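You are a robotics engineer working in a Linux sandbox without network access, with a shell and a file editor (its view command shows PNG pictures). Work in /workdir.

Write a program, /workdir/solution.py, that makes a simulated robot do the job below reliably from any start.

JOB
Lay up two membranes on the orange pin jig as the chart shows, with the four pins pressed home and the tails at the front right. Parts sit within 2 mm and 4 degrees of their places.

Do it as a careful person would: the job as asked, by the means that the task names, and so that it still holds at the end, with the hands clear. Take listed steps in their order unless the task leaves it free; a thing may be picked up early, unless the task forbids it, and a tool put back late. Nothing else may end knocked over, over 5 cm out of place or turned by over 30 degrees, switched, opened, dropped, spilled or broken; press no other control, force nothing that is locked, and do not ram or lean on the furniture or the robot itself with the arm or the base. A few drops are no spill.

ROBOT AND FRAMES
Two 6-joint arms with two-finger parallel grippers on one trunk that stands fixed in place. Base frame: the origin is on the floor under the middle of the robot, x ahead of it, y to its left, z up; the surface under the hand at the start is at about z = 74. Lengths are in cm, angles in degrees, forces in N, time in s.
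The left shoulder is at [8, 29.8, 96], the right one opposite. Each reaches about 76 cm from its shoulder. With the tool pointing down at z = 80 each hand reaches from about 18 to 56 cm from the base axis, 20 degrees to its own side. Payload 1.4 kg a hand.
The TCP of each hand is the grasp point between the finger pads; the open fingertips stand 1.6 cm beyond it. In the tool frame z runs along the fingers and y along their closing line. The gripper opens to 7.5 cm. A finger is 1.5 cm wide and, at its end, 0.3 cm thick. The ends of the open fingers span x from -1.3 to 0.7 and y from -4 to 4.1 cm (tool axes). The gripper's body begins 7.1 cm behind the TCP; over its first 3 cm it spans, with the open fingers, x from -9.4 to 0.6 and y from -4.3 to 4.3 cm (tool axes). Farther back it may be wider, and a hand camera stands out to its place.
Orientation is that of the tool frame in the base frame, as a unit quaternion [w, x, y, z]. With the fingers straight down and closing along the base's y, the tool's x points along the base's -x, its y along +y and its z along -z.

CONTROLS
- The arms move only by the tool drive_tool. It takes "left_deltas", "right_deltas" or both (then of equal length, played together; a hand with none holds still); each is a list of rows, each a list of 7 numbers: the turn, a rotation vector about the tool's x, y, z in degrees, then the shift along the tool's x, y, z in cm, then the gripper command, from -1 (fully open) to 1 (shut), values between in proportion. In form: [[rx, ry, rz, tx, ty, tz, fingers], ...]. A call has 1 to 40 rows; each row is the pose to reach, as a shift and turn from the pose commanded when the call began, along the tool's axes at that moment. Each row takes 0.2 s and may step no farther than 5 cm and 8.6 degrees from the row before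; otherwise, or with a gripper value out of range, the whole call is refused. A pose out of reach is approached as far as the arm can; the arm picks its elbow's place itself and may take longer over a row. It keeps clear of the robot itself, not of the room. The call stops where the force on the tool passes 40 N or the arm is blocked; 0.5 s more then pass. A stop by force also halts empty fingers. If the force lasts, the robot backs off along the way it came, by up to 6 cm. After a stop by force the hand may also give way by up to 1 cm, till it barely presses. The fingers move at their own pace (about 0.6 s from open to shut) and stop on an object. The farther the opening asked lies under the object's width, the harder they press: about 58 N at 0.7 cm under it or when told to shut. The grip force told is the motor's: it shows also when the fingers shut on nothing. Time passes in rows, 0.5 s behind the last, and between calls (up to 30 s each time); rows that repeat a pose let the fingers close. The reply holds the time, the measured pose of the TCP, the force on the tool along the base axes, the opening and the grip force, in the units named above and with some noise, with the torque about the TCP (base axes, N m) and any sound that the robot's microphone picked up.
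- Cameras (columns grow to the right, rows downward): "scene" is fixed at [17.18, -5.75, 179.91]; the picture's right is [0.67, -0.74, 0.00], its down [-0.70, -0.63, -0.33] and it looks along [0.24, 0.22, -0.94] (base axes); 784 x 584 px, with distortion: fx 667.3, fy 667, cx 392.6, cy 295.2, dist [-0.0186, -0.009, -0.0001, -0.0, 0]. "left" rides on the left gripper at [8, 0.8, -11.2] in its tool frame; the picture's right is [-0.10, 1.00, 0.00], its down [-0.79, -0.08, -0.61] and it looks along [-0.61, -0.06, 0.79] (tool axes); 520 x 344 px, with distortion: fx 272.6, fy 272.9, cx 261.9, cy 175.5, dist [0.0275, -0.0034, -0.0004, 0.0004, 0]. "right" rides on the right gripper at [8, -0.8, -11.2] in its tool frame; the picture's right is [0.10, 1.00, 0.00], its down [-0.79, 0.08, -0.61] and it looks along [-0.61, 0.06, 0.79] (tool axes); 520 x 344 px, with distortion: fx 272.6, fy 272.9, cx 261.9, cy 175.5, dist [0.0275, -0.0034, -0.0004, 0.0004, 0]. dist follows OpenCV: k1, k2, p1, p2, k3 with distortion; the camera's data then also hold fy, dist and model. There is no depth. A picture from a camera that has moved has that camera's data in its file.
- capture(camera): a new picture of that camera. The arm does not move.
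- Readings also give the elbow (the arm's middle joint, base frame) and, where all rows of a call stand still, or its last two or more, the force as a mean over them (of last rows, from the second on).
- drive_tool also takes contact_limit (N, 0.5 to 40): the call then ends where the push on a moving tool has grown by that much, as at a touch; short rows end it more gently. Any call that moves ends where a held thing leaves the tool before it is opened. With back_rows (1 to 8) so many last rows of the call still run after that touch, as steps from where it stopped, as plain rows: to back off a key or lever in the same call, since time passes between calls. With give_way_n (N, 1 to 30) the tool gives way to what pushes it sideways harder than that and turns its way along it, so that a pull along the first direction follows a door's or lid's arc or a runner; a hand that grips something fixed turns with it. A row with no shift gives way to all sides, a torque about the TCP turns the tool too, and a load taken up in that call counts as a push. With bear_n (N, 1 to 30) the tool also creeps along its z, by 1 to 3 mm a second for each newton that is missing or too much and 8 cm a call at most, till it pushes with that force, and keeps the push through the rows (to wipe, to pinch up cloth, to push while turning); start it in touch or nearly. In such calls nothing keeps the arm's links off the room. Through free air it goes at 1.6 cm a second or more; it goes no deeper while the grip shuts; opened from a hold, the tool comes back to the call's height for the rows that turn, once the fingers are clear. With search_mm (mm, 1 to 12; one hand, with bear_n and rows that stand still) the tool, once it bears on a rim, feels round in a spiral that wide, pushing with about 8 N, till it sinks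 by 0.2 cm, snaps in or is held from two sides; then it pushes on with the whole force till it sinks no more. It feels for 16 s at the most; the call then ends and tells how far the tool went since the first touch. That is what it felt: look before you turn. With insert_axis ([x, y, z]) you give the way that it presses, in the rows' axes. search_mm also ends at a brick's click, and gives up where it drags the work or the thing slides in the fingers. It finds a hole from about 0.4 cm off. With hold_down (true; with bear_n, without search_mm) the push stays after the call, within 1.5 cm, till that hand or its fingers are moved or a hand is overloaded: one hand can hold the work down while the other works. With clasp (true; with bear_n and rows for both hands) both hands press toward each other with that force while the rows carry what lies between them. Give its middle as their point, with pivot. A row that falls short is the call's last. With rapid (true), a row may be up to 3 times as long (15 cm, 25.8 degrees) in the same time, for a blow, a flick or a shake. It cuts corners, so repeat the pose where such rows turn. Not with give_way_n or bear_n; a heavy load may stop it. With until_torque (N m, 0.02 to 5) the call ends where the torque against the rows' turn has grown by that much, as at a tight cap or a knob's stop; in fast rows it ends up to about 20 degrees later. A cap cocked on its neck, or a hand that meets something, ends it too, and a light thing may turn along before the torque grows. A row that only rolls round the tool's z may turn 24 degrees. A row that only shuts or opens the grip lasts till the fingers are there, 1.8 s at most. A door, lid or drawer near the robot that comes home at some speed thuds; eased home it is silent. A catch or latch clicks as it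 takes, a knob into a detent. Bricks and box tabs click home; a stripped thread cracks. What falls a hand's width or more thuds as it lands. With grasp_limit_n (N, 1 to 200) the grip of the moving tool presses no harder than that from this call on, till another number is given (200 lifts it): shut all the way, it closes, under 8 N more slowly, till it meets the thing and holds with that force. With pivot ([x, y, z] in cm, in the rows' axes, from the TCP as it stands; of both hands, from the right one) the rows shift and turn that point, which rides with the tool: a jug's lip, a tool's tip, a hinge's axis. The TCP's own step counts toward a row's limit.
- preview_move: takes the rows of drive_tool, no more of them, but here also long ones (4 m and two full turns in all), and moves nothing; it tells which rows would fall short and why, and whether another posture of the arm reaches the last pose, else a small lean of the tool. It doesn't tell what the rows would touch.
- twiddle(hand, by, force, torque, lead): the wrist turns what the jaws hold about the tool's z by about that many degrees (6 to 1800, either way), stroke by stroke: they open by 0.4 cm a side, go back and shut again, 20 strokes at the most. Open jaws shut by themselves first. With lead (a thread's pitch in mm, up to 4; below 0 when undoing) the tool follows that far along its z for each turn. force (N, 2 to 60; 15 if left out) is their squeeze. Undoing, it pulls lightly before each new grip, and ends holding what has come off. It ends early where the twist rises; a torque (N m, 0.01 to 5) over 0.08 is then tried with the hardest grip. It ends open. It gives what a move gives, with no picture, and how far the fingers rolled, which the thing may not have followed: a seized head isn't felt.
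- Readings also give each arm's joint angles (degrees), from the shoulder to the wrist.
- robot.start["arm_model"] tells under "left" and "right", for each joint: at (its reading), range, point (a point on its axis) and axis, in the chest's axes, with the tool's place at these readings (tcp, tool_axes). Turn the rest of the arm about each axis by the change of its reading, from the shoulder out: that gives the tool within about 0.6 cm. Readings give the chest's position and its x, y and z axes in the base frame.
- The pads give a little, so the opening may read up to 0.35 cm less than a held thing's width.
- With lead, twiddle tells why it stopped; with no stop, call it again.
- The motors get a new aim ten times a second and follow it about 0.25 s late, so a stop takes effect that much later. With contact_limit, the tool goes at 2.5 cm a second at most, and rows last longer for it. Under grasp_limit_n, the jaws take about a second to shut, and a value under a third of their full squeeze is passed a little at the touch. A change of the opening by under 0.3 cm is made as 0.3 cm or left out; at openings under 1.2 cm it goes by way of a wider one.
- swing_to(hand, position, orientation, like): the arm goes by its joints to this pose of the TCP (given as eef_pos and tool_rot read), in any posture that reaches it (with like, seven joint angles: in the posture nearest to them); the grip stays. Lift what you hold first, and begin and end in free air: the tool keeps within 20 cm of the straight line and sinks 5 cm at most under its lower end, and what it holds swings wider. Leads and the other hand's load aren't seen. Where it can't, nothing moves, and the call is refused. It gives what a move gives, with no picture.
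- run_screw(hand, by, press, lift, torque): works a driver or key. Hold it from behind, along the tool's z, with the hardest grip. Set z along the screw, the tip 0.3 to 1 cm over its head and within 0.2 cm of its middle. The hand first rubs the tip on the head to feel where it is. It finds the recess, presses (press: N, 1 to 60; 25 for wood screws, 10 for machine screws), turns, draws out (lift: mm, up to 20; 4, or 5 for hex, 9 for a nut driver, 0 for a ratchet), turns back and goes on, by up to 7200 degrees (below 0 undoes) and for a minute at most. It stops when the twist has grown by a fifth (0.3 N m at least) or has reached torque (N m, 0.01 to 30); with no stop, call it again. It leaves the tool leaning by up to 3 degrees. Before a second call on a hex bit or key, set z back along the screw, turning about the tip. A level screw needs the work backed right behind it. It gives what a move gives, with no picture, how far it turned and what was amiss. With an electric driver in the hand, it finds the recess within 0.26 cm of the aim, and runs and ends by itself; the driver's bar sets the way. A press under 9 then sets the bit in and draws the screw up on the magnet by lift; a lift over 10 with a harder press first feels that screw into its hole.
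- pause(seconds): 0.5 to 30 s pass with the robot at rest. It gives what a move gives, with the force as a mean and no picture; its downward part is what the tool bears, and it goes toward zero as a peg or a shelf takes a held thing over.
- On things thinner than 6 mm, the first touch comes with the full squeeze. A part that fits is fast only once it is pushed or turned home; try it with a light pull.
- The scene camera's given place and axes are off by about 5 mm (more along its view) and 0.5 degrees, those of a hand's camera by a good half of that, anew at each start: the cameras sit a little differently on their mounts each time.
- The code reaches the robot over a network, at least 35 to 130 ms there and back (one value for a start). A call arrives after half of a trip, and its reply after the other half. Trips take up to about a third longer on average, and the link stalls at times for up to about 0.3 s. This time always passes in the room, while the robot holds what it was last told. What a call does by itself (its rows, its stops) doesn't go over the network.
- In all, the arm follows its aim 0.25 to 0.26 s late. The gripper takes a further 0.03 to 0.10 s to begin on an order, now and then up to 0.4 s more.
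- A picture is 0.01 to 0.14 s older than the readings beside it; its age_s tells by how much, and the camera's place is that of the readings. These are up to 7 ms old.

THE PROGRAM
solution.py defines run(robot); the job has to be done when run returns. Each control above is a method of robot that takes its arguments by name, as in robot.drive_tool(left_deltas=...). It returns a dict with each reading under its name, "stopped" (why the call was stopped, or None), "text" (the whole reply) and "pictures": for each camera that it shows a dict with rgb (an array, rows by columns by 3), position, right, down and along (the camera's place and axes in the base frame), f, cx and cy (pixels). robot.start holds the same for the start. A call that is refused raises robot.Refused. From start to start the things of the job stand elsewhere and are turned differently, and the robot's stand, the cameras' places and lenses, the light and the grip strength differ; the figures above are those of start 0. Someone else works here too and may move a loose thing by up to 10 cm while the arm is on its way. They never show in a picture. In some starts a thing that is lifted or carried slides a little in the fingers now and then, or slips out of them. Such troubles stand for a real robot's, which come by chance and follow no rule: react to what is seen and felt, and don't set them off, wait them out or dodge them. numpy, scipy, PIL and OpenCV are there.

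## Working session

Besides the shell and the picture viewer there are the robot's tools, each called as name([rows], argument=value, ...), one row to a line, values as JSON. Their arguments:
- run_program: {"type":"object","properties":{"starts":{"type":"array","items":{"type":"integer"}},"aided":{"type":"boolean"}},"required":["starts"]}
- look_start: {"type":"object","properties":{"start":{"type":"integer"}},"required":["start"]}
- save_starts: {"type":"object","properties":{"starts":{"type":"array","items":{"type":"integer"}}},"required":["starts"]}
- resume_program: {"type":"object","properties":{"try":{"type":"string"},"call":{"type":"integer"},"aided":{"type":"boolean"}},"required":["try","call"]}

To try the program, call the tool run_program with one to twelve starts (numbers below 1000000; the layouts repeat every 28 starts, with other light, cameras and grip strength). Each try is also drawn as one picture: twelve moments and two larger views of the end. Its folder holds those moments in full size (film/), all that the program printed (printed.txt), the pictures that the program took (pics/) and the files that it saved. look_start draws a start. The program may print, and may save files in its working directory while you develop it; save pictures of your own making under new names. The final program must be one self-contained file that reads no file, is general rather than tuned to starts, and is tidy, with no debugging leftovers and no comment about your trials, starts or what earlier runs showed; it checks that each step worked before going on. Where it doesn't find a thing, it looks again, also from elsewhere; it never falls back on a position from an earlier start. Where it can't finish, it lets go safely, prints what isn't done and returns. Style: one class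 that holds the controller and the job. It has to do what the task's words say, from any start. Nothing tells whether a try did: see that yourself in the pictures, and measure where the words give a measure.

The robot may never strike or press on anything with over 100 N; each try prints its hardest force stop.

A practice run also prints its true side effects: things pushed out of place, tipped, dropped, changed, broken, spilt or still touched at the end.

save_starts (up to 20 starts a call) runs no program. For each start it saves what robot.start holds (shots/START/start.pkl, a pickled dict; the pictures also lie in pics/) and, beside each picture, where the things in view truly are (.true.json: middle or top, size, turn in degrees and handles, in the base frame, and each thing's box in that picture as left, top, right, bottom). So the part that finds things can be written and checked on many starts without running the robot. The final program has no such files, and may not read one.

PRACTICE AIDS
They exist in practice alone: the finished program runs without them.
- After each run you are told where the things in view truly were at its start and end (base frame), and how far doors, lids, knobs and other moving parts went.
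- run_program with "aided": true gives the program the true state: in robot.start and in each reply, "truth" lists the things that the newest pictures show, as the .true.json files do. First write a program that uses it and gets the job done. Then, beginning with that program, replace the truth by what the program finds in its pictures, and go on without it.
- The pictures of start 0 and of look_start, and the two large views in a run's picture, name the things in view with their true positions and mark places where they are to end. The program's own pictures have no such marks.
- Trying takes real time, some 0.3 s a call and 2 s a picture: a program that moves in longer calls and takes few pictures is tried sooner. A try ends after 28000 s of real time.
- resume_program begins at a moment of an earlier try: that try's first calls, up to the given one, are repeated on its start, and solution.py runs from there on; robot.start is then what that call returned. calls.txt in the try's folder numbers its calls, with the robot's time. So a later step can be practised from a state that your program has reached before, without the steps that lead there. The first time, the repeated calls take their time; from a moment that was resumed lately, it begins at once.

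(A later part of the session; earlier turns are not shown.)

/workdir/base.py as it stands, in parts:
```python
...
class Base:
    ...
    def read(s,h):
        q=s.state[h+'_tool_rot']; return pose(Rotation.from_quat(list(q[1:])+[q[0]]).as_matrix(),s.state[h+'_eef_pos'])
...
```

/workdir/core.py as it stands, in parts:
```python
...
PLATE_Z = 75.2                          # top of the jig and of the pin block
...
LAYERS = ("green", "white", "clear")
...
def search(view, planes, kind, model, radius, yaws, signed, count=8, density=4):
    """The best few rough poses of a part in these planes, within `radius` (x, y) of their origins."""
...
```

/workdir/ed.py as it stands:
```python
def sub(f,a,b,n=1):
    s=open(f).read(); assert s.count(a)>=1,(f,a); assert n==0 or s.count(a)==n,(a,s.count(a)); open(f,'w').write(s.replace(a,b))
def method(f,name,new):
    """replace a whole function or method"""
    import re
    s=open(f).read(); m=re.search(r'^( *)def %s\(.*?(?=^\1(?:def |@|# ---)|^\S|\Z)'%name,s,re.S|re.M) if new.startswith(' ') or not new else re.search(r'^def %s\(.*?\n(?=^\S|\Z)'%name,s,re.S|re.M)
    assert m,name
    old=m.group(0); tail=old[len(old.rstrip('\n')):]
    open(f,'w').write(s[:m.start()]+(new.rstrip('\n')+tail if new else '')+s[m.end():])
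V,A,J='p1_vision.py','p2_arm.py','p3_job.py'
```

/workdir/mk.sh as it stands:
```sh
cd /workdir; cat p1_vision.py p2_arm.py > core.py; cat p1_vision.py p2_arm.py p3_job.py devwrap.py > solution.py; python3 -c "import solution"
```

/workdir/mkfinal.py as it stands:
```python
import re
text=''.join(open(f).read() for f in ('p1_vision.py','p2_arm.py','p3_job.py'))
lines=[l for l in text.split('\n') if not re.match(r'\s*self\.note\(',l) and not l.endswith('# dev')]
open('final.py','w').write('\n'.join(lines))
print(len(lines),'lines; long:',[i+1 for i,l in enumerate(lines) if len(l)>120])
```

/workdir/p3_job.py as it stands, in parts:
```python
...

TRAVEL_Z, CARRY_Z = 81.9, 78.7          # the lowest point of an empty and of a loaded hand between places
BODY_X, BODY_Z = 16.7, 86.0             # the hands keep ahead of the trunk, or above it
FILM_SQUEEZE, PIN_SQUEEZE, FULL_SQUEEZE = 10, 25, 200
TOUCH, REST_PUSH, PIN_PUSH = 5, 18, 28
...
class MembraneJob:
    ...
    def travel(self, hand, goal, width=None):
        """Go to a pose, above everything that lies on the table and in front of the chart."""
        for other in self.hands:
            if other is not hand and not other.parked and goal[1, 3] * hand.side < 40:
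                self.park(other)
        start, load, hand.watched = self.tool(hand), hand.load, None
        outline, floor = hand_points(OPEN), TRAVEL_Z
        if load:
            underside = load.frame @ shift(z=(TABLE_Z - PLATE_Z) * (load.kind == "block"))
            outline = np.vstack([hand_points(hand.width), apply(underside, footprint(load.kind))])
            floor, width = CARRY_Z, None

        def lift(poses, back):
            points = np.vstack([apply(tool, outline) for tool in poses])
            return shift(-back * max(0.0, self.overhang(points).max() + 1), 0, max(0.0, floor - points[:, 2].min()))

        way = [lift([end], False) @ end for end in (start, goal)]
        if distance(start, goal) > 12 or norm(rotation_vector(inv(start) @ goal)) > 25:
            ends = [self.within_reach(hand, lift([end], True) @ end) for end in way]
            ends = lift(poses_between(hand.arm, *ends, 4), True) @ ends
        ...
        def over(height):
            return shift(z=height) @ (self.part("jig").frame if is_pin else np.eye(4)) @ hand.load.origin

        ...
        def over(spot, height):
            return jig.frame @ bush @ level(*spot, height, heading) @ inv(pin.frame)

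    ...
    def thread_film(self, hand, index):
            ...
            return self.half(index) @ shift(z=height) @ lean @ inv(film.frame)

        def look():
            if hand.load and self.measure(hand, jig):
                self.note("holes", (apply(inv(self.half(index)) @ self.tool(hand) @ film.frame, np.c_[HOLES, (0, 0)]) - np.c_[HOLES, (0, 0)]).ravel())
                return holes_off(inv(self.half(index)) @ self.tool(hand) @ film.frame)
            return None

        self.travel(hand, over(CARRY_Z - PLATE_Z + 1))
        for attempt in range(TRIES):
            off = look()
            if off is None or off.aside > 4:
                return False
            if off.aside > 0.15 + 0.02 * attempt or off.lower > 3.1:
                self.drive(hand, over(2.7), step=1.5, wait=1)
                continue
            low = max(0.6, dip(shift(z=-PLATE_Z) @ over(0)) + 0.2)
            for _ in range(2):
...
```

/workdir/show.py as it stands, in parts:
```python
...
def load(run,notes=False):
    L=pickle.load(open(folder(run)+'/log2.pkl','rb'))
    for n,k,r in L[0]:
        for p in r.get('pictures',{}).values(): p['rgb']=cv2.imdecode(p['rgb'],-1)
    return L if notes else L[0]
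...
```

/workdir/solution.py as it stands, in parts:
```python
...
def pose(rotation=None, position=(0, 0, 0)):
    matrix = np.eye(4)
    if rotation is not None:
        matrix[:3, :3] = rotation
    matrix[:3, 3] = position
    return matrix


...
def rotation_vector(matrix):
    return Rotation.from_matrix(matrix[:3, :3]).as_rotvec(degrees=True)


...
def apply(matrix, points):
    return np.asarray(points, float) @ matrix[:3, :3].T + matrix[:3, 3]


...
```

View /workdir/runs/074_start1093/film.png

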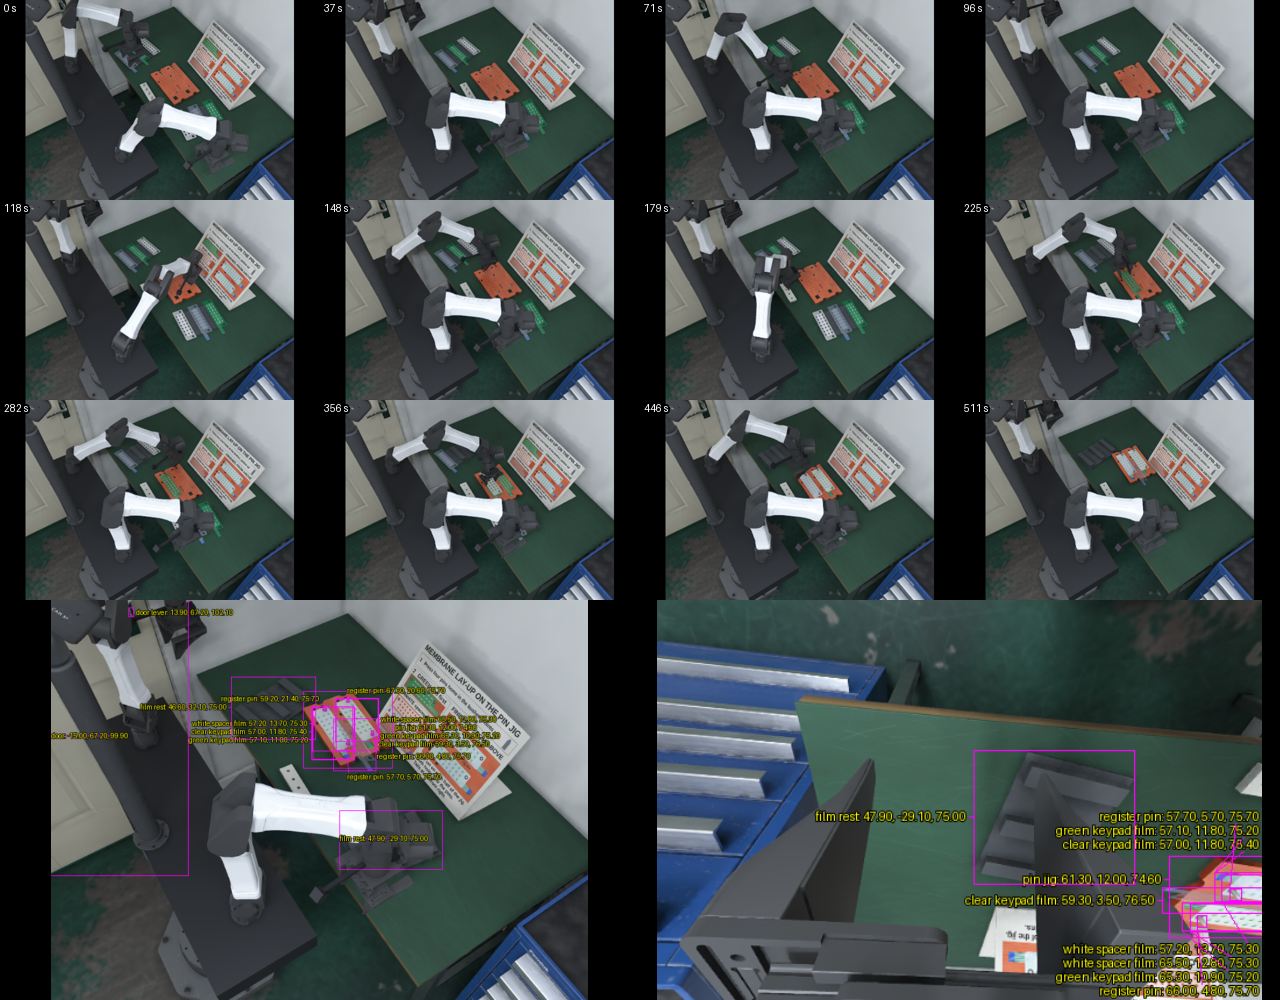

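```bash
cd /workdir && awk '$1>=318 || $1=="#"' runs/074_start1093/out.txt | cut -c1-200 | tail -32 | head -22; python3 - <<'E'
from show import *
np.set_printoptions(precision=1,suppress=True,linewidth=200)
L=load('74_1093')
for i in range(303,len(L)):
    n,k,r=L[i]
    t=[(x.get('name'),x.get('middle')) for x in r.get('truth',[]) if 'jig' in x.get('name','') or 'clear' in x.get('name','')]
    print(i,n,r.get('t'),len(k.get('right_deltas',[])),r.get('right_eef_pos'),r.get('right_force'),r.get('right_width'),t)
E
python3 show.py 74_1093 3 1 320 324 326 328 332 334
```

```text
   # 75 drive_tool ['the right tool went since the first touch: [0.46, 0.15, -0.64]', 'heard: snap', 'stopped in row 10 (right hand): it sank and bears again, or is held from two sides; the commanded 
   # 106 drive_tool ['the left tool went since the first touch: [-0.01, 0.01, -0.64]', 'heard: snap', 'stopped in row 10 (left hand): it sank and bears again, or is held from two sides; the commanded 
   # 135 drive_tool ['the right tool went since the first touch: [0.0, -0.01, -0.6]', 'heard: snap', 'stopped in row 10 (right hand): it sank and bears again, or is held from two sides; the commanded 
318 measure right clear fit 0.81 n 116 [0.83 0.74 1.   0.  ] tilt 1.4 d [0. 0. 0.] moved [-0.14 -0.04 -0.07] 0.1 at [ 47.49 -29.8   76.09] -100
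318 approached 4 0.26 0.26 [ 0.19 -0.17  0.07] True [-1.7, 2.2, 0.8]
320 load clear fit 0.82 [0.88 0.74 1.   0.  ] [-0.05 -0.02  0.01] [-0.57 -0.09  0.4 ]
324 load clear fit 0.78 [0.88 0.69 1.   0.  ] [ 0.08 -0.04 -0.75] [-1.89 -8.12  0.17]
324 measure failed right jig (np.float64(0.3235294117647059), np.int64(55))
328 load clear fit 0.95 [0.84 1.   1.   0.  ] [-0.    0.01 -0.16] [-0.08 -1.12  0.04]
328 measure right jig fit 0.76 n 70 [0.79 0.   0.35 0.94] tilt 1.0 d [0. 0. 0.] moved [-11.48   5.73   0.  ] -1.8 at [61.27  7.05 75.2 ] -95
   # 329 drive_tool ['stopped in row 21 (right hand): the held thing left the tool; the commanded pose is now the measured one']
329 slipped clear 4.49 [59.   -0.86 80.82]
332 measure right jig fit 0.94 n 424 [0.84 0.   0.83 0.98] tilt 0.7 d [ 0.    0.   -0.45] moved [-4.06 -0.02  0.  ] -0.6 at [61.63 11.09 75.2 ] -96
332 measure failed right clear None
334 measure right jig fit 0.91 n 329 [0.84 0.   0.76 0.98] tilt 0.6 d [0.   0.   0.05] moved [-0.15 -0.05  0.  ] 0.4 at [61.59 11.24 75.2 ] -95
334 measure right clear fit 0.89 n 71 [0.94 0.77 1.   0.  ] tilt 23.0 d [0. 0. 0.] moved [0.16 0.07 1.51] -2.4 at [59.67  4.44 76.71] -97
334 slide [-4.32  5.51] inf inf 0
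334 slide [0.36 2.98] inf inf 0
334 slide [-5.51 -4.32] inf inf 0
Stopped: a clear film could not be laid
Traceback (most recent call last):
  File "solution.py", line 1912, in run
303 drive_tool 439.7 0 [25.25, -44.25, 97.99] [-0.8, -0.1, 0.4] 7.46 [('pin jig', None), ('clear keypad film', None), ('clear keypad film', None)]
304 drive_tool 440.9 0 [25.25, -44.25, 97.99] [-1.4, 0.3, -0.5] 7.46 [('pin jig', None), ('clear keypad film', None), ('clear keypad film', None)]
305 drive_tool 441.9 0 [25.25, -44.25, 97.99] [-0.5, 0.3, -0.9] 7.46 [('pin jig', None), ('clear keypad film', None), ('clear keypad film', None)]
306 drive_tool 446.1 0 [25.25, -44.25, 97.99] [0.3, 0.7, -0.3] 7.46 [('pin jig', None), ('clear keypad film', None), ('clear keypad film', None)]
307 capture None 0 None None None [('pin jig', None), ('clear keypad film', None), ('clear keypad film', None)]
308 drive_tool 452.4 0 [25.25, -44.24, 97.99] [-0.5, 0.1, 0.0] 7.46 [('pin jig', None), ('clear keypad film', None), ('clear keypad film', None)]
309 drive_tool 456.4 17 [46.27, -34.05, 84.37] [-3.6, 1.2, 1.0] 7.06 [('pin jig', None), ('clear keypad film', None), ('clear keypad film', None)]
310 capture None 0 None None None [('pin jig', None), ('clear keypad film', None), ('clear keypad film', None)]
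311 drive_tool 458.2 5 [46.19, -33.52, 79.07] [-0.6, 0.3, 2.4] 7.06 [('pin jig', None), ('clear keypad film', None), ('clear keypad film', None)]
312 capture None 0 None None None [('pin jig', None), ('clear keypad film', None), ('clear keypad film', None)]
313 drive_tool 459.8 3 [46.25, -33.9, 76.62] [-4.6, 2.0, 2.8] 7.06 [('pin jig', None), ('clear keypad film', None), ('clear keypad film', None)]
314 capture None 0 None None None [('pin jig', None), ('clear keypad film', None), ('clear keypad film', None)]
315 drive_tool 462.5 2 [45.91, -34.12, 76.74] [5.2, -0.5, -2.6] 7.06 [('pin jig', None), ('clear keypad film', None), ('clear keypad film', None)]
316 capture None 0 None None None [('pin jig', None), ('clear keypad film', None), ('clear keypad film', None)]
317 drive_tool 465.2 2 [46.35, -34.12, 77.13] [-1.7, 2.2, 0.8] 7.06 [('pin jig', None), ('clear keypad film', None), ('clear keypad film', None)]
318 capture None 0 None None None [('pin jig', None), ('clear keypad film', None), ('clear keypad film', None)]
319 drive_tool 469.4 4 [46.19, -34.05, 77.06] [-1.0, 0.5, -0.5] 5.48 [('pin jig', None), ('clear keypad film', None), ('clear keypad film', None)]
320 capture None 0 None None None [('pin jig', None), ('clear keypad film', None), ('clear keypad film', None)]
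321 drive_tool 470.8 2 [46.02, -34.16, 79.0] [-0.6, 0.9, -2.4] 5.48 [('pin jig', None), ('clear keypad film', None), ('clear keypad film', None)]
322 drive_tool 472.2 1 [46.05, -34.23, 80.35] [0.6, 1.2, -1.2] 5.48 [('pin jig', None), ('clear keypad film', None), ('clear keypad film', None)]
323 drive_tool 474.6 9 [57.92, -8.06, 80.48] [-11.1, -6.2, 0.5] 5.48 [('pin jig', None), ('clear keypad film', None), ('clear keypad film', None)]
324 capture None 0 None None None [('pin jig', None), ('clear keypad film', None), ('clear keypad film', None)]
325 drive_tool 477.1 1 [58.63, -7.47, 82.57] [-10.7, -3.0, 0.3] 5.48 [('pin jig', None), ('clear keypad film', None), ('clear keypad film', None)]
326 drive_tool 477.9 1 [57.57, -7.96, 82.18] [10.6, 3.1, -1.3] 5.48 [('pin jig', None), ('clear keypad film', None), ('clear keypad film', None)]
327 drive_tool 482.3 19 [45.8, -7.72, 88.68] [8.7, 5.6, 0.2] 5.48 [('pin jig', None), ('clear keypad film', None), ('clear keypad film', None)]
328 capture None 0 None None None [('pin jig', None), ('clear keypad film', None), ('clear keypad film', None)]
329 drive_tool 489.3 21 [58.67, 0.11, 80.68] [3.0, 0.2, 0.1] 4.49 [('pin jig', None), ('clear keypad film', None), ('clear keypad film', None)]
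330 drive_tool 490.1 1 [58.04, -0.18, 83.29] [5.9, 2.1, -1.0] 4.49 [('pin jig', None), ('clear keypad film', None), ('clear keypad film', None)]
331 drive_tool 495.2 22 [44.06, -4.19, 89.09] [9.6, 6.9, 0.4] 7.5 [('pin jig', None), ('clear keypad film', None), ('clear keypad film', None)]
332 capture None 0 None None None [('pin jig', None), ('clear keypad film', None), ('clear keypad film', None)]
333 drive_tool 501.6 6 [42.48, -5.64, 91.97] [-1.2, -1.1, -1.0] 7.5 [('pin jig', None), ('clear keypad film', None), ('clear keypad film', None)]
334 capture None 0 None None None [('pin jig', None), ('clear keypad film', None), ('clear keypad film', None)]
335 drive_tool 511.2 13 [24.98, -43.99, 98.62] [-3.7, 1.9, -2.5] 7.5 [('pin jig', None), ('clear keypad film', None), ('clear keypad film', None)]
336 capture None 0 None None None [('pin jig', None), ('clear keypad film', None), ('clear keypad film', None)]
```

View /workdir/pics/a.png

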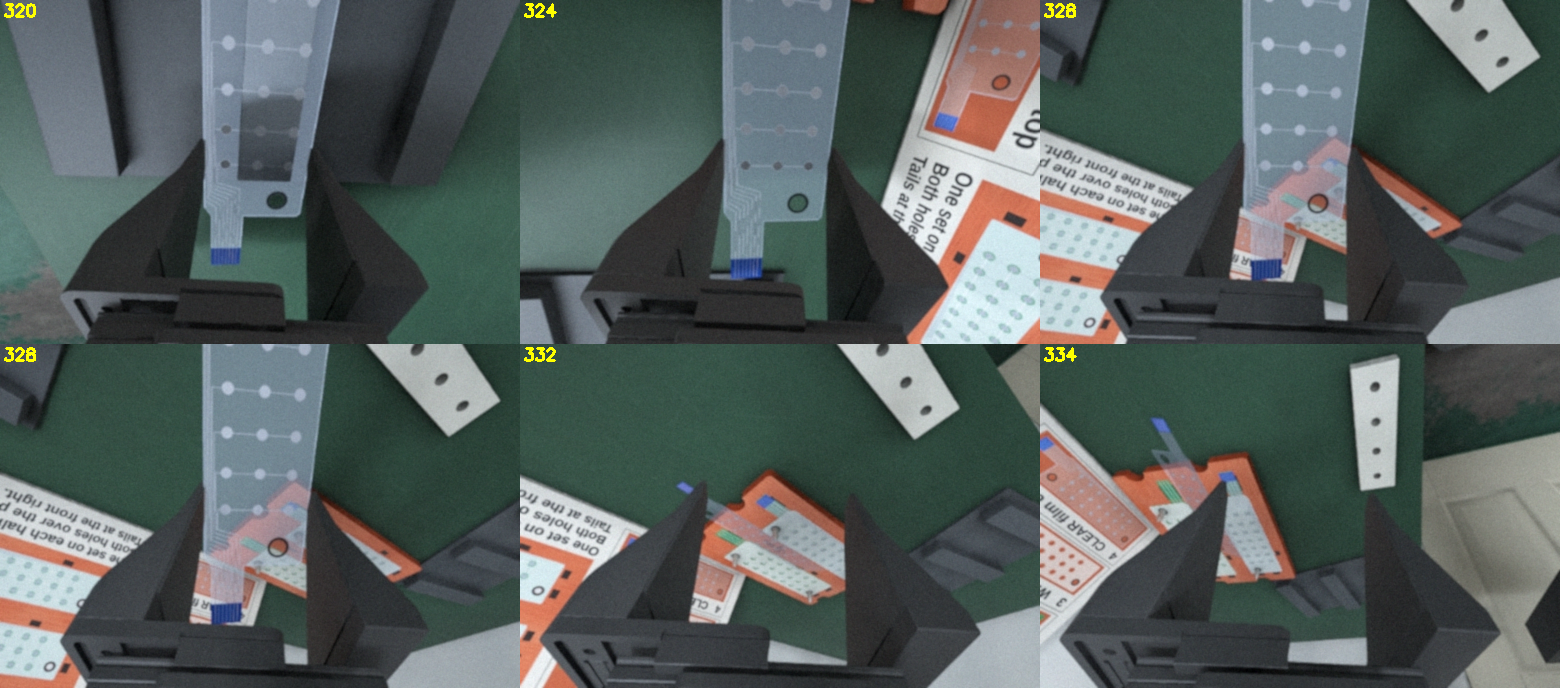

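```bash
cd /workdir && python3 - <<'E'
from show import *
import solution as S
np.set_printoptions(precision=1,suppress=True,linewidth=200)
L,N=load('74_1093',True)
print(L[324][2]['truth'][0])
for i in (307,310,320,324,328,332,334):
    n,k,r=L[i]
    print(i,[{a:b for a,b in x.items() if a not in('box','size','boxes')} for x in r.get('truth',[]) if 'jig' in str(x) or 'clear' in str(x)])
for idx,what,hands,parts,laid,mounts in N:
    if idx>=318 and what in('load','measure failed','measure') and hands[1][1]:
        st=next(L[j][2] for j in range(idx,-1,-1) if L[j][0]!='capture')
        w,x,y,z=st['right_tool_rot']; read=S.pose(S.Rotation.from_quat([x,y,z,w]).as_matrix(),st['right_eef_pos']); E=hands[1][0]
        T=S.pose(E[:3,:3]@read[:3,:3],read[:3,3]+E[:3,3])
        print(idx,what,S.apply(T@hands[1][1][1],[(-9,0,0),(5,0,0),(12.8,0,0)]).ravel(), E[:3,3], S.rotation_vector(E))
E
```

```text
{'name': 'pin jig', 'centre': [61.3, 12.0, 74.6], 'size': [26.0, 17.6, 1.2], 'yaw': -96.0, 'tilt': 0, 'foot_top_z': [74.0, 75.2]}
307 [{'name': 'pin jig', 'centre': [54.5, -3.0, 74.6], 'yaw': -94.0, 'tilt': 0, 'foot_top_z': [74.0, 75.2]}, {'name': 'clear keypad film', 'centre': [50.2, -3.5, 75.4], 'yaw': -94.0, 'tilt': 0, 'foot_top_z': [75.3, 75.4]}, {'name': 'clear keypad film', 'centre': [47.0, -31.0, 76.0], 'yaw': -100.0, 'tilt': 0, 'foot_top_z': [76.0, 76.1]}]
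310 [{'name': 'pin jig', 'centre': [54.5, -3.0, 74.6], 'yaw': -94.0, 'tilt': 0, 'foot_top_z': [74.0, 75.2]}, {'name': 'clear keypad film', 'centre': [50.2, -3.5, 75.4], 'yaw': -94.0, 'tilt': 0, 'foot_top_z': [75.3, 75.4]}, {'name': 'clear keypad film', 'centre': [47.0, -31.0, 76.0], 'yaw': -100.0, 'tilt': 0, 'foot_top_z': [76.0, 76.1]}]
320 [{'name': 'pin jig', 'centre': [54.5, -3.0, 74.6], 'yaw': -94.0, 'tilt': 0, 'foot_top_z': [74.0, 75.2]}, {'name': 'clear keypad film', 'centre': [50.2, -3.5, 75.4], 'yaw': -94.0, 'tilt': 0, 'foot_top_z': [75.3, 75.4]}, {'name': 'clear keypad film', 'centre': [47.1, -31.0, 76.0], 'yaw': -100.0, 'tilt': 0, 'foot_top_z': [76.0, 76.1]}]
324 [{'name': 'pin jig', 'centre': [61.3, 12.0, 74.6], 'yaw': -96.0, 'tilt': 0, 'foot_top_z': [74.0, 75.2]}, {'name': 'clear keypad film', 'centre': [57.0, 11.8, 75.4], 'yaw': -96.0, 'tilt': 0, 'foot_top_z': [75.3, 75.4]}, {'name': 'clear keypad film', 'centre': [58.6, -5.2, 78.8], 'yaw': -93.0, 'tilt': 11, 'foot_top_z': [76.6, 80.9]}]
328 [{'name': 'pin jig', 'centre': [61.3, 12.0, 74.6], 'yaw': -96.0, 'tilt': 0, 'foot_top_z': [74.0, 75.2]}, {'name': 'clear keypad film', 'centre': [57.0, 11.8, 75.4], 'yaw': -96.0, 'tilt': 0, 'foot_top_z': [75.3, 75.4]}, {'name': 'clear keypad film', 'centre': [43.3, -9.1, 85.8], 'yaw': 29.0, 'tilt': 30, 'foot_top_z': [80.2, 91.5]}]
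332 [{'name': 'pin jig', 'centre': [61.3, 12.0, 74.6], 'yaw': -96.0, 'tilt': 0, 'foot_top_z': [74.0, 75.2]}, {'name': 'clear keypad film', 'centre': [57.0, 11.8, 75.4], 'yaw': -96.0, 'tilt': 0, 'foot_top_z': [75.3, 75.4]}, {'name': 'clear keypad film', 'centre': [59.3, 3.5, 76.5], 'yaw': -96.0, 'tilt': 24, 'foot_top_z': [75.0, 77.9]}]
334 [{'name': 'pin jig', 'centre': [61.3, 12.0, 74.6], 'yaw': -96.0, 'tilt': 0, 'foot_top_z': [74.0, 75.2]}, {'name': 'clear keypad film', 'centre': [57.0, 11.8, 75.4], 'yaw': -96.0, 'tilt': 0, 'foot_top_z': [75.3, 75.4]}, {'name': 'clear keypad film', 'centre': [59.3, 3.5, 76.5], 'yaw': -96.0, 'tilt': 24, 'foot_top_z': [75.0, 77.9]}]
320 load [ 49.1 -20.9  76.3  46.7 -34.7  76.   45.3 -42.4  75.9] [ 0.3 -1.   0.1] [ 0.8 -0.3 -3.7]
324 load [ 59.2   5.2  79.   58.5  -8.7  79.4  58.1 -16.5  79.7] [ 0.3 -1.   0.1] [ 0.8 -0.3 -3.7]
324 measure failed [ 59.3   5.   77.   58.5  -8.8  79.4  58.  -16.4  80.7] [ 0.3 -1.   0.1] [ 0.8 -0.3 -3.7]
328 load [ 35.4 -14.7  81.   46.2  -8.6  87.5  52.3  -5.3  91.2] [ 0.3 -1.   0.1] [ 0.8 -0.3 -3.7]
328 measure [ 35.6 -14.6  80.7  46.3  -8.6  87.5  52.2  -5.3  91.3] [ 0.3 -1.   0.1] [ 0.8 -0.3 -3.7]
```

```bash
cd /workdir && cat t80.py; (time python3 t80.py 63) 2>&1 | tail -40 | cut -c1-220
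```

```text
import pickle,glob,sys,numpy as np
for d in sorted(glob.glob('runs/*/log2.pkl')):
    if int(d[5:8])<int(sys.argv[1]): continue
    L,N=pickle.load(open(d,'rb')); first={}; last={}; jy=None
    for n,k,r in L:
        for t in r.get('truth',[]):
            if t['name']=='pin jig' and jy is None: jy=t['centre'][1]
        for t in r.get('truth',[]):
            if t['name'] in('film rest','pin block','pin jig','lay-up chart') and jy is not None:
                key=t['name']+(('L' if t['centre'][1]>jy else 'R') if t['name']=='film rest' else '')
                first.setdefault(key,t); last[key]=t
    s=['%s %.1f/%.0f'%(k,np.hypot(*(np.array(first[k]['centre'])-last[k]['centre'])[:2]),abs((first[k]['yaw']-last[k]['yaw']+180)%360-180)) for k in first if np.hypot(*(np.array(first[k]['centre'])-last[k]['centre'])[:2])>(0.2 if 'chart' in k else 1.5 if 'block' in k else 3.5)]
    if s: print(d[5:-9],s)
063_start183 ['film restL 4.2/0']
068_start1029 ['film restR 4.1/1']
068_start1052 ['pin block 13.7/44']
068_start1064 ['pin jig 4.8/1']
071_start1052 ['pin block 14.1/51']
073_start189 ['pin jig 4.2/4', 'film restL 4.3/1', 'film restR 4.0/1']
073_start190 ['pin jig 3.8/0']
073_start191 ['pin jig 3.5/6']
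073_start196 ['pin jig 4.4/1']
074_start1092 ['pin jig 4.0/2']
074_start1093 ['pin jig 15.2/6']

real	0m3.867s
user	0m2.330s
sys	0m1.169s
```

```bash
cd /workdir && cat > t100.py <<'E'
import glob,re,numpy as np
rows=[]
for f in sorted(glob.glob('runs/0[5-7]*/out.txt')):
    plan=None
    for l in open(f):
        if ' film plan ' in l: plan=re.search(r'\((.*)\)',l); plan=plan and plan.group(1); n=0
        elif ' load ' in l and plan and 'fit' in l:
            n+=1
            if n==2:
                a=re.findall(r'\[(.*?)\]',l); d=np.array(a[1].split(),float); r=np.array(a[2].split(),float)
                rows.append((abs(r[1]),r[1],d[0],d[2],plan,f[5:-8],l.split()[0],l.split()[2]))
rows.sort(reverse=True)
print(len(rows),np.percentile([r[0] for r in rows],[50,75,90,95,99]))
for r in rows[:40]: print(r[1:])
E
python3 t100.py
```

```text
757 [0.05   0.12   0.28   2.014  5.4288]
(np.float64(10.67), np.float64(-0.03), np.float64(-1.32), '-2.5, 0.85, 180, 0, 0, False', '055_start119', '178', 'white')
(np.float64(9.88), np.float64(0.02), np.float64(-0.83), '-5, 0.25, 0, 20, 0, True', '053_start22', '415', 'green')
(np.float64(9.45), np.float64(0.02), np.float64(-0.75), '-5, 0.02, 0, 0, 0, True', '052_start24', '226', 'white')
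(np.float64(9.29), np.float64(-0.02), np.float64(-0.87), '-2.5, 0.85, 180, -10, 0, False', '073_start198', '489', 'green')
(np.float64(-9.24), np.float64(0.09), np.float64(0.03), '0, -0.17, 180, -20, 0, True', '052_start22', '416', 'green')
(np.float64(-8.12), np.float64(0.08), np.float64(-0.75), '5, 0.55, 0, -10, 5, False', '074_start1093', '324', 'clear')
(np.float64(-8.1), np.float64(-0.02), np.float64(0.01), '0, -0.17, 0, 20, 0, True', '052_start24', '425', 'white')
(np.float64(-5.58), np.float64(0.02), np.float64(-0.59), '2.5, 0.85, 180, 28, 0, False', '068_start1026', '249', 'clear')
(np.float64(5.31), np.float64(0.03), np.float64(-0.41), '-2.5, 0.01, 0, 0, 0, True', '051_start27', '338', 'white')
(np.float64(4.07), np.float64(-0.01), np.float64(-0.42), '-5, 0.85, 180, -10, 0, False', '056_start142', '452', 'green')
(np.float64(4.04), np.float64(-0.01), np.float64(-0.54), '0, 0.85, 180, 10, 0, False', '063_start184', '166', 'green')
(np.float64(3.91), np.float64(-0.05), np.float64(-0.49), '-8.3, 0.7, 0, 0, 0, False', '054_start6', '327', 'clear')
(np.float64(3.89), np.float64(-0.0), np.float64(-0.49), '0, 0.85, 180, 20, 0, False', '063_start185', '269', 'clear')
(np.float64(3.86), np.float64(0.02), np.float64(-0.35), '0, 0.85, 180, 20, 0, False', '053_start12', '324', 'clear')
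(np.float64(3.81), np.float64(-0.02), np.float64(-0.24), '0, 0.85, 180, 0, 0, False', '074_start1097', '146', 'green')
(np.float64(-3.74), np.float64(-0.02), np.float64(-0.37), '2.5, 0.85, 180, 28, 0, False', '068_start1026', '152', 'green')
(np.float64(-3.64), np.float64(-0.0), np.float64(-0.32), '2.5, 0.85, 180, 28, 0, False', '061_start158', '287', 'clear')
(np.float64(3.58), np.float64(0.0), np.float64(-0.47), '0, 0.85, 180, -20, 0, False', '057_start124', '178', 'green')
(np.float64(-3.52), np.float64(0.01), np.float64(-0.55), '2.5, 0.85, 180, 28, 0, False', '058_start139', '283', 'clear')
(np.float64(-3.41), np.float64(-0.01), np.float64(-0.37), '2.5, 0.85, 180, 28, 0, False', '057_start130', '154', 'green')
(np.float64(3.31), np.float64(0.03), np.float64(-0.38), '0, 0.85, 180, 0, 0, False', '055_start116', '231', 'clear')
(np.float64(-3.14), np.float64(0.01), np.float64(-0.35), '5, 0.85, 0, -20, 0, False', '073_start190', '251', 'white')
(np.float64(3.04), np.float64(-0.0), np.float64(-0.21), '-2.5, 0.85, 180, -20, 0, False', '074_start1094', '478', 'green')
(np.float64(3.01), np.float64(0.01), np.float64(-0.31), '0, 0.85, 180, 0, 0, False', '055_start116', '129', 'green')
(np.float64(2.97), np.float64(-0.01), np.float64(-0.28), '0, 0.85, 180, 0, 0, False', '068_start1005', '351', 'green')
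(np.float64(-2.79), np.float64(0.0), np.float64(-0.32), '5, 0.85, 0, -20, 0, False', '055_start121', '182', 'green')
(np.float64(-2.62), np.float64(-0.01), np.float64(-0.77), '0, 0.85, 0, 0, 0, False', '054_start6', '241', 'white')
(np.float64(2.61), np.float64(-0.0), np.float64(-0.16), '-2.5, 0.85, 180, 0, 0, False', '059_start147', '132', 'green')
(np.float64(2.24), np.float64(-0.01), np.float64(-0.24), '0, 0.85, 180, 0, 0, False', '058_start139', '126', 'green')
(np.float64(2.24), np.float64(-0.01), np.float64(-0.28), '0, 0.85, 180, 0, 0, False', '050_start19', '126', 'green')
(np.float64(2.2), np.float64(-0.01), np.float64(-0.2), '0, 0.85, 180, 0, 0, False', '068_start1064', '193', 'green')
(np.float64(-2.18), np.float64(0.0), np.float64(-0.64), '0, 0.85, 0, 0, 0, False', '068_start179', '242', 'white')
(np.float64(2.16), np.float64(-0.01), np.float64(-0.21), '0, 0.85, 180, 0, 5, False', '057_start133', '129', 'green')
(np.float64(2.13), np.float64(0.25), np.float64(-0.3), '0, 0.85, 180, 20, 0, False', '074_start1097', '283', 'clear')
(np.float64(2.11), np.float64(-0.03), np.float64(-0.53), '0, 0.85, 180, 28, 0, False', '058_start123', '141', 'green')
(np.float64(-2.07), np.float64(-0.0), np.float64(-0.63), '0, 0.85, 0, 0, 0, False', '063_start186', '191', 'white')
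(np.float64(-2.06), np.float64(-0.0), np.float64(-0.25), '2.5, 0.85, 180, 10, 0, False', '063_start181', '149', 'green')
(np.float64(2.03), np.float64(-0.01), np.float64(-0.27), '0, 0.85, 180, 0, 0, False', '073_start189', '326', 'clear')
(np.float64(2.01), np.float64(0.05), np.float64(-0.0), '5, 0.79, 180, 28, 10, True', '057_start133', '207', 'green')
(np.float64(1.79), np.float64(0.01), np.float64(-0.13), '-2.5, 0.85, 0, 10, 0, False', '068_start179', '267', 'white')
```

```bash
cd /workdir && python3 - <<'E'
from ed import *
sub(J, '''TRAVEL_Z, CARRY_Z = 81.9, 78.7          # the lowest point of an empty and of a loaded hand between places
''','''TRAVEL_Z, CARRY_Z = 81.9, 78.7          # the lowest point of an empty and of a loaded hand between places
FILM_CARRY_Z = 80.8                     # a film has to clear the pins even if it tips in the fingers
''')
sub(J, '''            floor, width = CARRY_Z, None
''','''            floor, width = FILM_CARRY_Z if load.kind in LAYERS else CARRY_Z, None
''')
sub(J, '''        self.travel(hand, over(CARRY_Z - PLATE_Z + 1))
''','''        self.travel(hand, over(FILM_CARRY_Z - PLATE_Z))
''')
E
sh mk.sh; grep -n "CARRY_Z" p3_job.py; awk '$1>=100 && $1<=260' runs/074_start1095/out.txt | grep -v "measure left jig\|measure right jig" | cut -c1-170 | head -70; awk '$1>=395 && $1<=430' runs/074_start1094/out.txt | cut -c1-170 | head -40
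```

```text
5:TRAVEL_Z, CARRY_Z = 81.9, 78.7          # the lowest point of an empty and of a loaded hand between places
6:FILM_CARRY_Z = 80.8                     # a film has to clear the pins even if it tips in the fingers
164:            floor, width = FILM_CARRY_Z if load.kind in LAYERS else CARRY_Z, None
950:        self.travel(hand, over((0, 0), CARRY_Z - PLATE_Z))
1140:        self.travel(hand, over(FILM_CARRY_Z - PLATE_Z))
105 over bush [ 0.   -0.05] [-0.01 -0.03  0.34]
107 pecked [ 0.02 -0.   -0.25] [-1.2, 0.8, 4.7]
109 pressed True [ 0.01 -0.01 -1.02]
111 pin plan 3 block left 10 -1.7 0.4
114 measure left block fit 0.98 n 121 [1.   0.92 0.   0.  ] tilt 1.6 d [ 0.    0.   -0.21] moved [ 0.29 -0.37  0.  ] 0.1 at [28.06 11.79 75.2 ] -87
116 measure left block fit 0.99 n 105 [1.   0.95 0.   0.  ] tilt 1.2 d [ 0.    0.   -0.05] moved [-0.08  0.08  0.  ] 0.1 at [28.13 11.87 75.2 ] -87
118 measure left block fit 0.99 n 95 [1.   0.94 0.   0.  ] tilt 0.2 d [0.   0.   0.11] moved [-0.08  0.09  0.  ] 0.1 at [28.22 11.96 75.2 ] -87
120 measure left block fit 0.92 n 86 [0.99 0.6  0.   0.  ] tilt 0.2 d [ 0.    0.   -0.04] moved [0.01 0.04 0.  ] 0.0 at [28.26 11.96 75.2 ] -87
120 approached 3 -0.05 0.14 [-0.05  0.18 -0.05] False [1.6, -2.7, -3.4]
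122 measure left block fit 0.99 n 95 [1.   0.95 0.   0.  ] tilt 0.5 d [0.   0.   0.03] moved [ 0.04 -0.01  0.  ] -0.0 at [28.26 11.92 75.2 ] -87
122 pin [0.12 0.04 3.08] [-0.18  0.01 -0.98] 0.65
124 hangs ('0.99', np.int64(113), array([ 0.01, -0.02,  0.04])) [-0.01  0.01  2.35]
126 slipped pin 0.0 [39.75  3.87 82.  ]
131 examine fallen [0.31 0.92] [36.94  5.25 75.2 ] -76
131 lying left 6.0 [-0.   0.   1.6] tilt 0 [43.59 10.52 76.8 ] 0
133 measure fallen 0.90 [36.76  4.52 75.2 ] -76
135 measure fallen 0.89 [36.73  4.48 75.2 ] -76
137 measure fallen 0.97 [36.85  4.72 75.2 ] -78
139 measure fallen 0.99 [36.89  4.67 75.2 ] -78
139 approached 3 -0.13 0.09 [ 0.    0.   -0.52] False [0.5, -0.4, 1.7]
141 gripped 0.68 [-0.09  0.01  0.02] [-0.    0.01 -0.68] up -0.02 [0.07, 0.15, 0.05]
149 set down [44.07 11.53 75.57] [-0.26 -0.97 -0.01] [-5.7, 4.0, 8.3] [-0.08, 0.12, -0.04]
156 examine fallen [0.24 0.91] [44.12 11.01 75.2 ] -106
156 lying left 0.1 [0.67 0.   1.72] tilt 33 [43.27 11.71 77.48] 52
158 measure fallen 0.73 [43.34 10.43 75.2 ] -106
160 measure fallen 0.96 [43.16 10.31 75.2 ] -104
162 measure fallen 0.98 [43.18 10.38 75.2 ] -104
162 approached 2 0.19 0.13 [-0.06  0.2   0.7 ] False [2.9, -2.2, 0.2]
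164 gripped 0.71 [0.03 0.01 0.11] [-0.51  1.95  0.86] up -0.08 [-0.05, 0.09, 0.01]
169 measure failed left jig (np.float64(0.2913907284768212), np.int64(88))
171 measure failed left jig None
173 set down [43.91  9.1  77.06] [ 0.01 -0.01  1.  ] [-3.3, 2.5, 10.1] [0.02, 0.17, -0.05]
175 pin plan 3 pin left 10 0 -0.5
178 measure pin 0.75 [44.59  8.16 75.2 ] 0
180 measure pin 0.95 [44.08  8.46 75.2 ] 0
182 measure pin 0.84 [43.78  8.72 75.2 ] 0
182 approached 2 0.08 0.15 [-0.09 -0.09 -0.15] False [0.0, -0.7, 2.2]
183 empty 0.0
190 examine fallen [0.47 0.96] [44.75  8.17 75.2 ] -40
190 lying left 6.0 [-0.   0.   1.6] tilt 0 [43.83 10.71 76.8 ] 0
192 measure fallen 0.98 [44.82  7.86 75.2 ] -36
194 measure fallen 1.00 [44.94  7.92 75.2 ] -36
196 measure fallen 1.00 [44.94  8.05 75.2 ] -38
198 measure fallen 1.00 [44.94  7.96 75.2 ] -38
200 measure fallen 1.00 [44.93  7.98 75.2 ] -36
200 approached 4 -0.17 0.05 [ 0.24 -0.05  2.2 ] False [6.8, -3.7, -1.6]
202 gripped 0.71 [0.   0.2  0.14] [0.19 0.09 2.46] up -0.14 [0.08, 0.09, 0.01]
210 set down [44.44 11.37 75.55] [-0.26 -0.97 -0.  ] [-4.6, 2.3, 8.4] [-0.11, 0.07, -0.05]
217 examine fallen [0.01 0.92] [44.24 10.73 75.2 ] -106
217 lying left 0.1 [0.67 0.   1.72] tilt 33 [43.36 10.16 77.48] 52
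220 measure fallen 0.90 [43.36  9.96 75.2 ] -104
222 measure fallen 0.91 [43.36 10.1  75.2 ] -108
224 measure fallen 0.73 [43.32  9.94 75.2 ] -108
226 measure fallen 0.86 [43.36 10.   75.2 ] -106
228 measure fallen 0.98 [43.52 10.17 75.2 ] -102
228 approached 4 0.30 0.31 [-3.17 -0.39  3.76] True [-4.6, 6.2, 2.3]
230 gripped 0.71 [-0.09 -0.03  0.07] [-2.82  1.59  4.07] up -0.11 [-0.02, 0.19, 0.03]
239 set down [43.34 10.66 75.28] [0.04 0.04 1.  ] [-3.5, 1.0, 8.3] [0.02, 0.09, 0.02]
241 pin plan 3 pin left 10 0 -0.5
244 measure pin 0.45 [44.6 10.9 75.2] 0
246 measure pin 0.45 [44.53 10.91 75.2 ] 0
248 measure pin 0.27 [44.34 10.76 75.2 ] 0
250 measure pin 0.29 [44.3  10.72 75.2 ] 0
250 approached 3 -0.05 0.09 [-0.01 -0.3   0.18] False [0.4, 0.9, 2.0]
251 pin [0.35 0.   3.01] [-0.18  0.01 -0.98] 0.65
395 measure left jig fit 0.98 n 92 [0.94 1.   1.   0.  ] tilt 0.2 d [0.   0.   0.01] moved [ 0.07 -0.09  0.  ] -0.1 at [50.52  3.36 75.2 ] -86
395 approached 2 0.12 0.02 [ 0.11 -0.42 -0.14] False [-0.1, -0.1, 3.4]
396   force [-7.0, 6.1, 3.1]
398 measure left jig fit 0.97 n 93 [1.  1.  0.9 0. ] tilt 0.4 d [ 0.   0.  -0.2] moved [0.94 0.37 0.  ] -2.5 at [50.96  2.45 75.2 ] -89
398 pull [ 0.44 -0.91  0.  ] -2.5
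398 haul [ 0.3  -0.33] -1
398 block plan left [ 0.41 -0.    0.85] 2.226947421778179
401 measure left block fit 1.00 n 99 [1. 1. 0. 0.] tilt 1.4 d [ 0.    0.   -0.01] moved [-0.34  0.42  0.  ] -2.3 at [51.59  3.6  76.4 ] 178
403 measure left block fit 1.00 n 121 [1. 1. 0. 0.] tilt 0.7 d [-0.    0.   -0.01] moved [0.13 0.16 0.  ] -0.1 at [51.46  3.44 76.4 ] 178
405 measure left block fit 1.00 n 126 [1. 1. 0. 0.] tilt 0.4 d [0.   0.   0.05] moved [0.07 0.21 0.  ] -0.2 at [51.39  3.23 76.4 ] 178
405 approached 2 0.00 0.17 [-0.35  0.66  0.21] False [-6.0, 4.9, 0.6]
408 slipped block 3.04 [50.99  3.46 81.01]
412 measure left block fit 1.00 n 127 [1. 1. 0. 0.] tilt 1.2 d [ 0.    0.   -1.35] moved [-0.08 -0.2  -0.  ] 0.1 at [51.49  3.64 75.2 ] 178
412 block plan left [ 0.41 -0.    0.85] 2.0561544441685387
414 measure left block fit 1.00 n 98 [1. 1. 0. 0.] tilt 1.0 d [0.  0.  0.1] moved [-0.08 -0.28  0.  ] 0.6 at [51.57  3.92 75.2 ] 179
416 measure left block fit 1.00 n 112 [1. 1. 0. 0.] tilt 0.6 d [0.   0.   0.06] moved [0.04 0.08 0.  ] 0.1 at [51.53  3.84 75.2 ] 179
418 measure left block fit 1.00 n 127 [1. 1. 0. 0.] tilt 0.3 d [0. 0. 0.] moved [0.07 0.21 0.  ] -0.2 at [51.45  3.64 75.2 ] 178
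420 measure left block fit 1.00 n 126 [1. 1. 0. 0.] tilt 0.1 d [ 0.    0.   -0.01] moved [0.08 0.07 0.  ] -0.1 at [51.37  3.57 75.2 ] 178
422 measure left block fit 1.00 n 126 [1. 1. 0. 0.] tilt 0.2 d [ 0.    0.   -0.07] moved [-0.02  0.05  0.  ] 0.1 at [51.39  3.53 75.2 ] 178
422 approached 4 -0.23 0.08 [-0.19 -0.08  0.01] False [9.9, -5.1, -1.4]
427 measure left jig fit 1.00 n 262 [1.   1.   0.98 0.  ] tilt 1.0 d [-0.    0.    1.17] moved [1.58 0.34 0.  ] -1.3 at [51.34  0.89 75.2 ] -90
429 measure left jig fit 0.99 n 192 [1.   1.   0.96 0.  ] tilt 0.2 d [0.   0.   0.05] moved [-0.13  0.06  0.  ] 0.2 at [51.4   1.02 75.2 ] -90
```

```bash
cd /workdir && sh mk.sh && python3 mkfinal.py && wc -l final.py solution.py && ls runs | tail -3 && cat chk.py
```

```text
1886 lines; long: []
  1885 final.py
  1951 solution.py
  3836 total
074_start1101
074_start1102
074_start1103
"""python3 chk.py RUN : judge the end state of aided runs from the log's last truth, and list events"""
import sys,glob,re,numpy as np
for f in sorted(glob.glob('/workdir/runs/%03d_start*'%int(sys.argv[1])),key=lambda f:int(f.split('start')[1])):
    L=open(f+'/out.txt').read().split('\n'); ev=[]; n=0
    for l in L:
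        w=l.split()
        if len(w)<2: continue
        if w[0].isdigit(): n=int(w[0])
        if w[1] in('slipped','empty','slide','dropped','lying','examine'): ev.append('%s:%s'%(w[0],w[1]+('-'+w[2] if w[1] in('slipped','dropped','examine') else '')))
        elif w[1]=='ease': ev.append('%s:ease-%s'%(w[0],w[2]))
        elif w[1]=='measure' and w[2]=='failed': ev.append(w[0]+':mf')
        elif w[1]=='pressed' and w[2]=='False': ev.append(w[0]+':nosnap')
        elif w[1]=='laid' and ('[]' in l): ev.append(w[0]+':notlaid')
        elif w[0]=='#' and 'out of reach' in l: ev.append(w[1]+':oor')
        elif w[0]=='#' and 'force' in l and 'bears' not in l: ev.append(w[1]+':FORCE')
        elif l.startswith(('Not','Trace')): ev.append(l[:60])
    print(f.split('/')[-1],n,L[-2],'pecks',sum(' pecked' in l for l in L),'plans',sum(' film plan' in l for l in L),'holes',sum(' holes ' in l for l in L),' '.join(ev[:30]))
```

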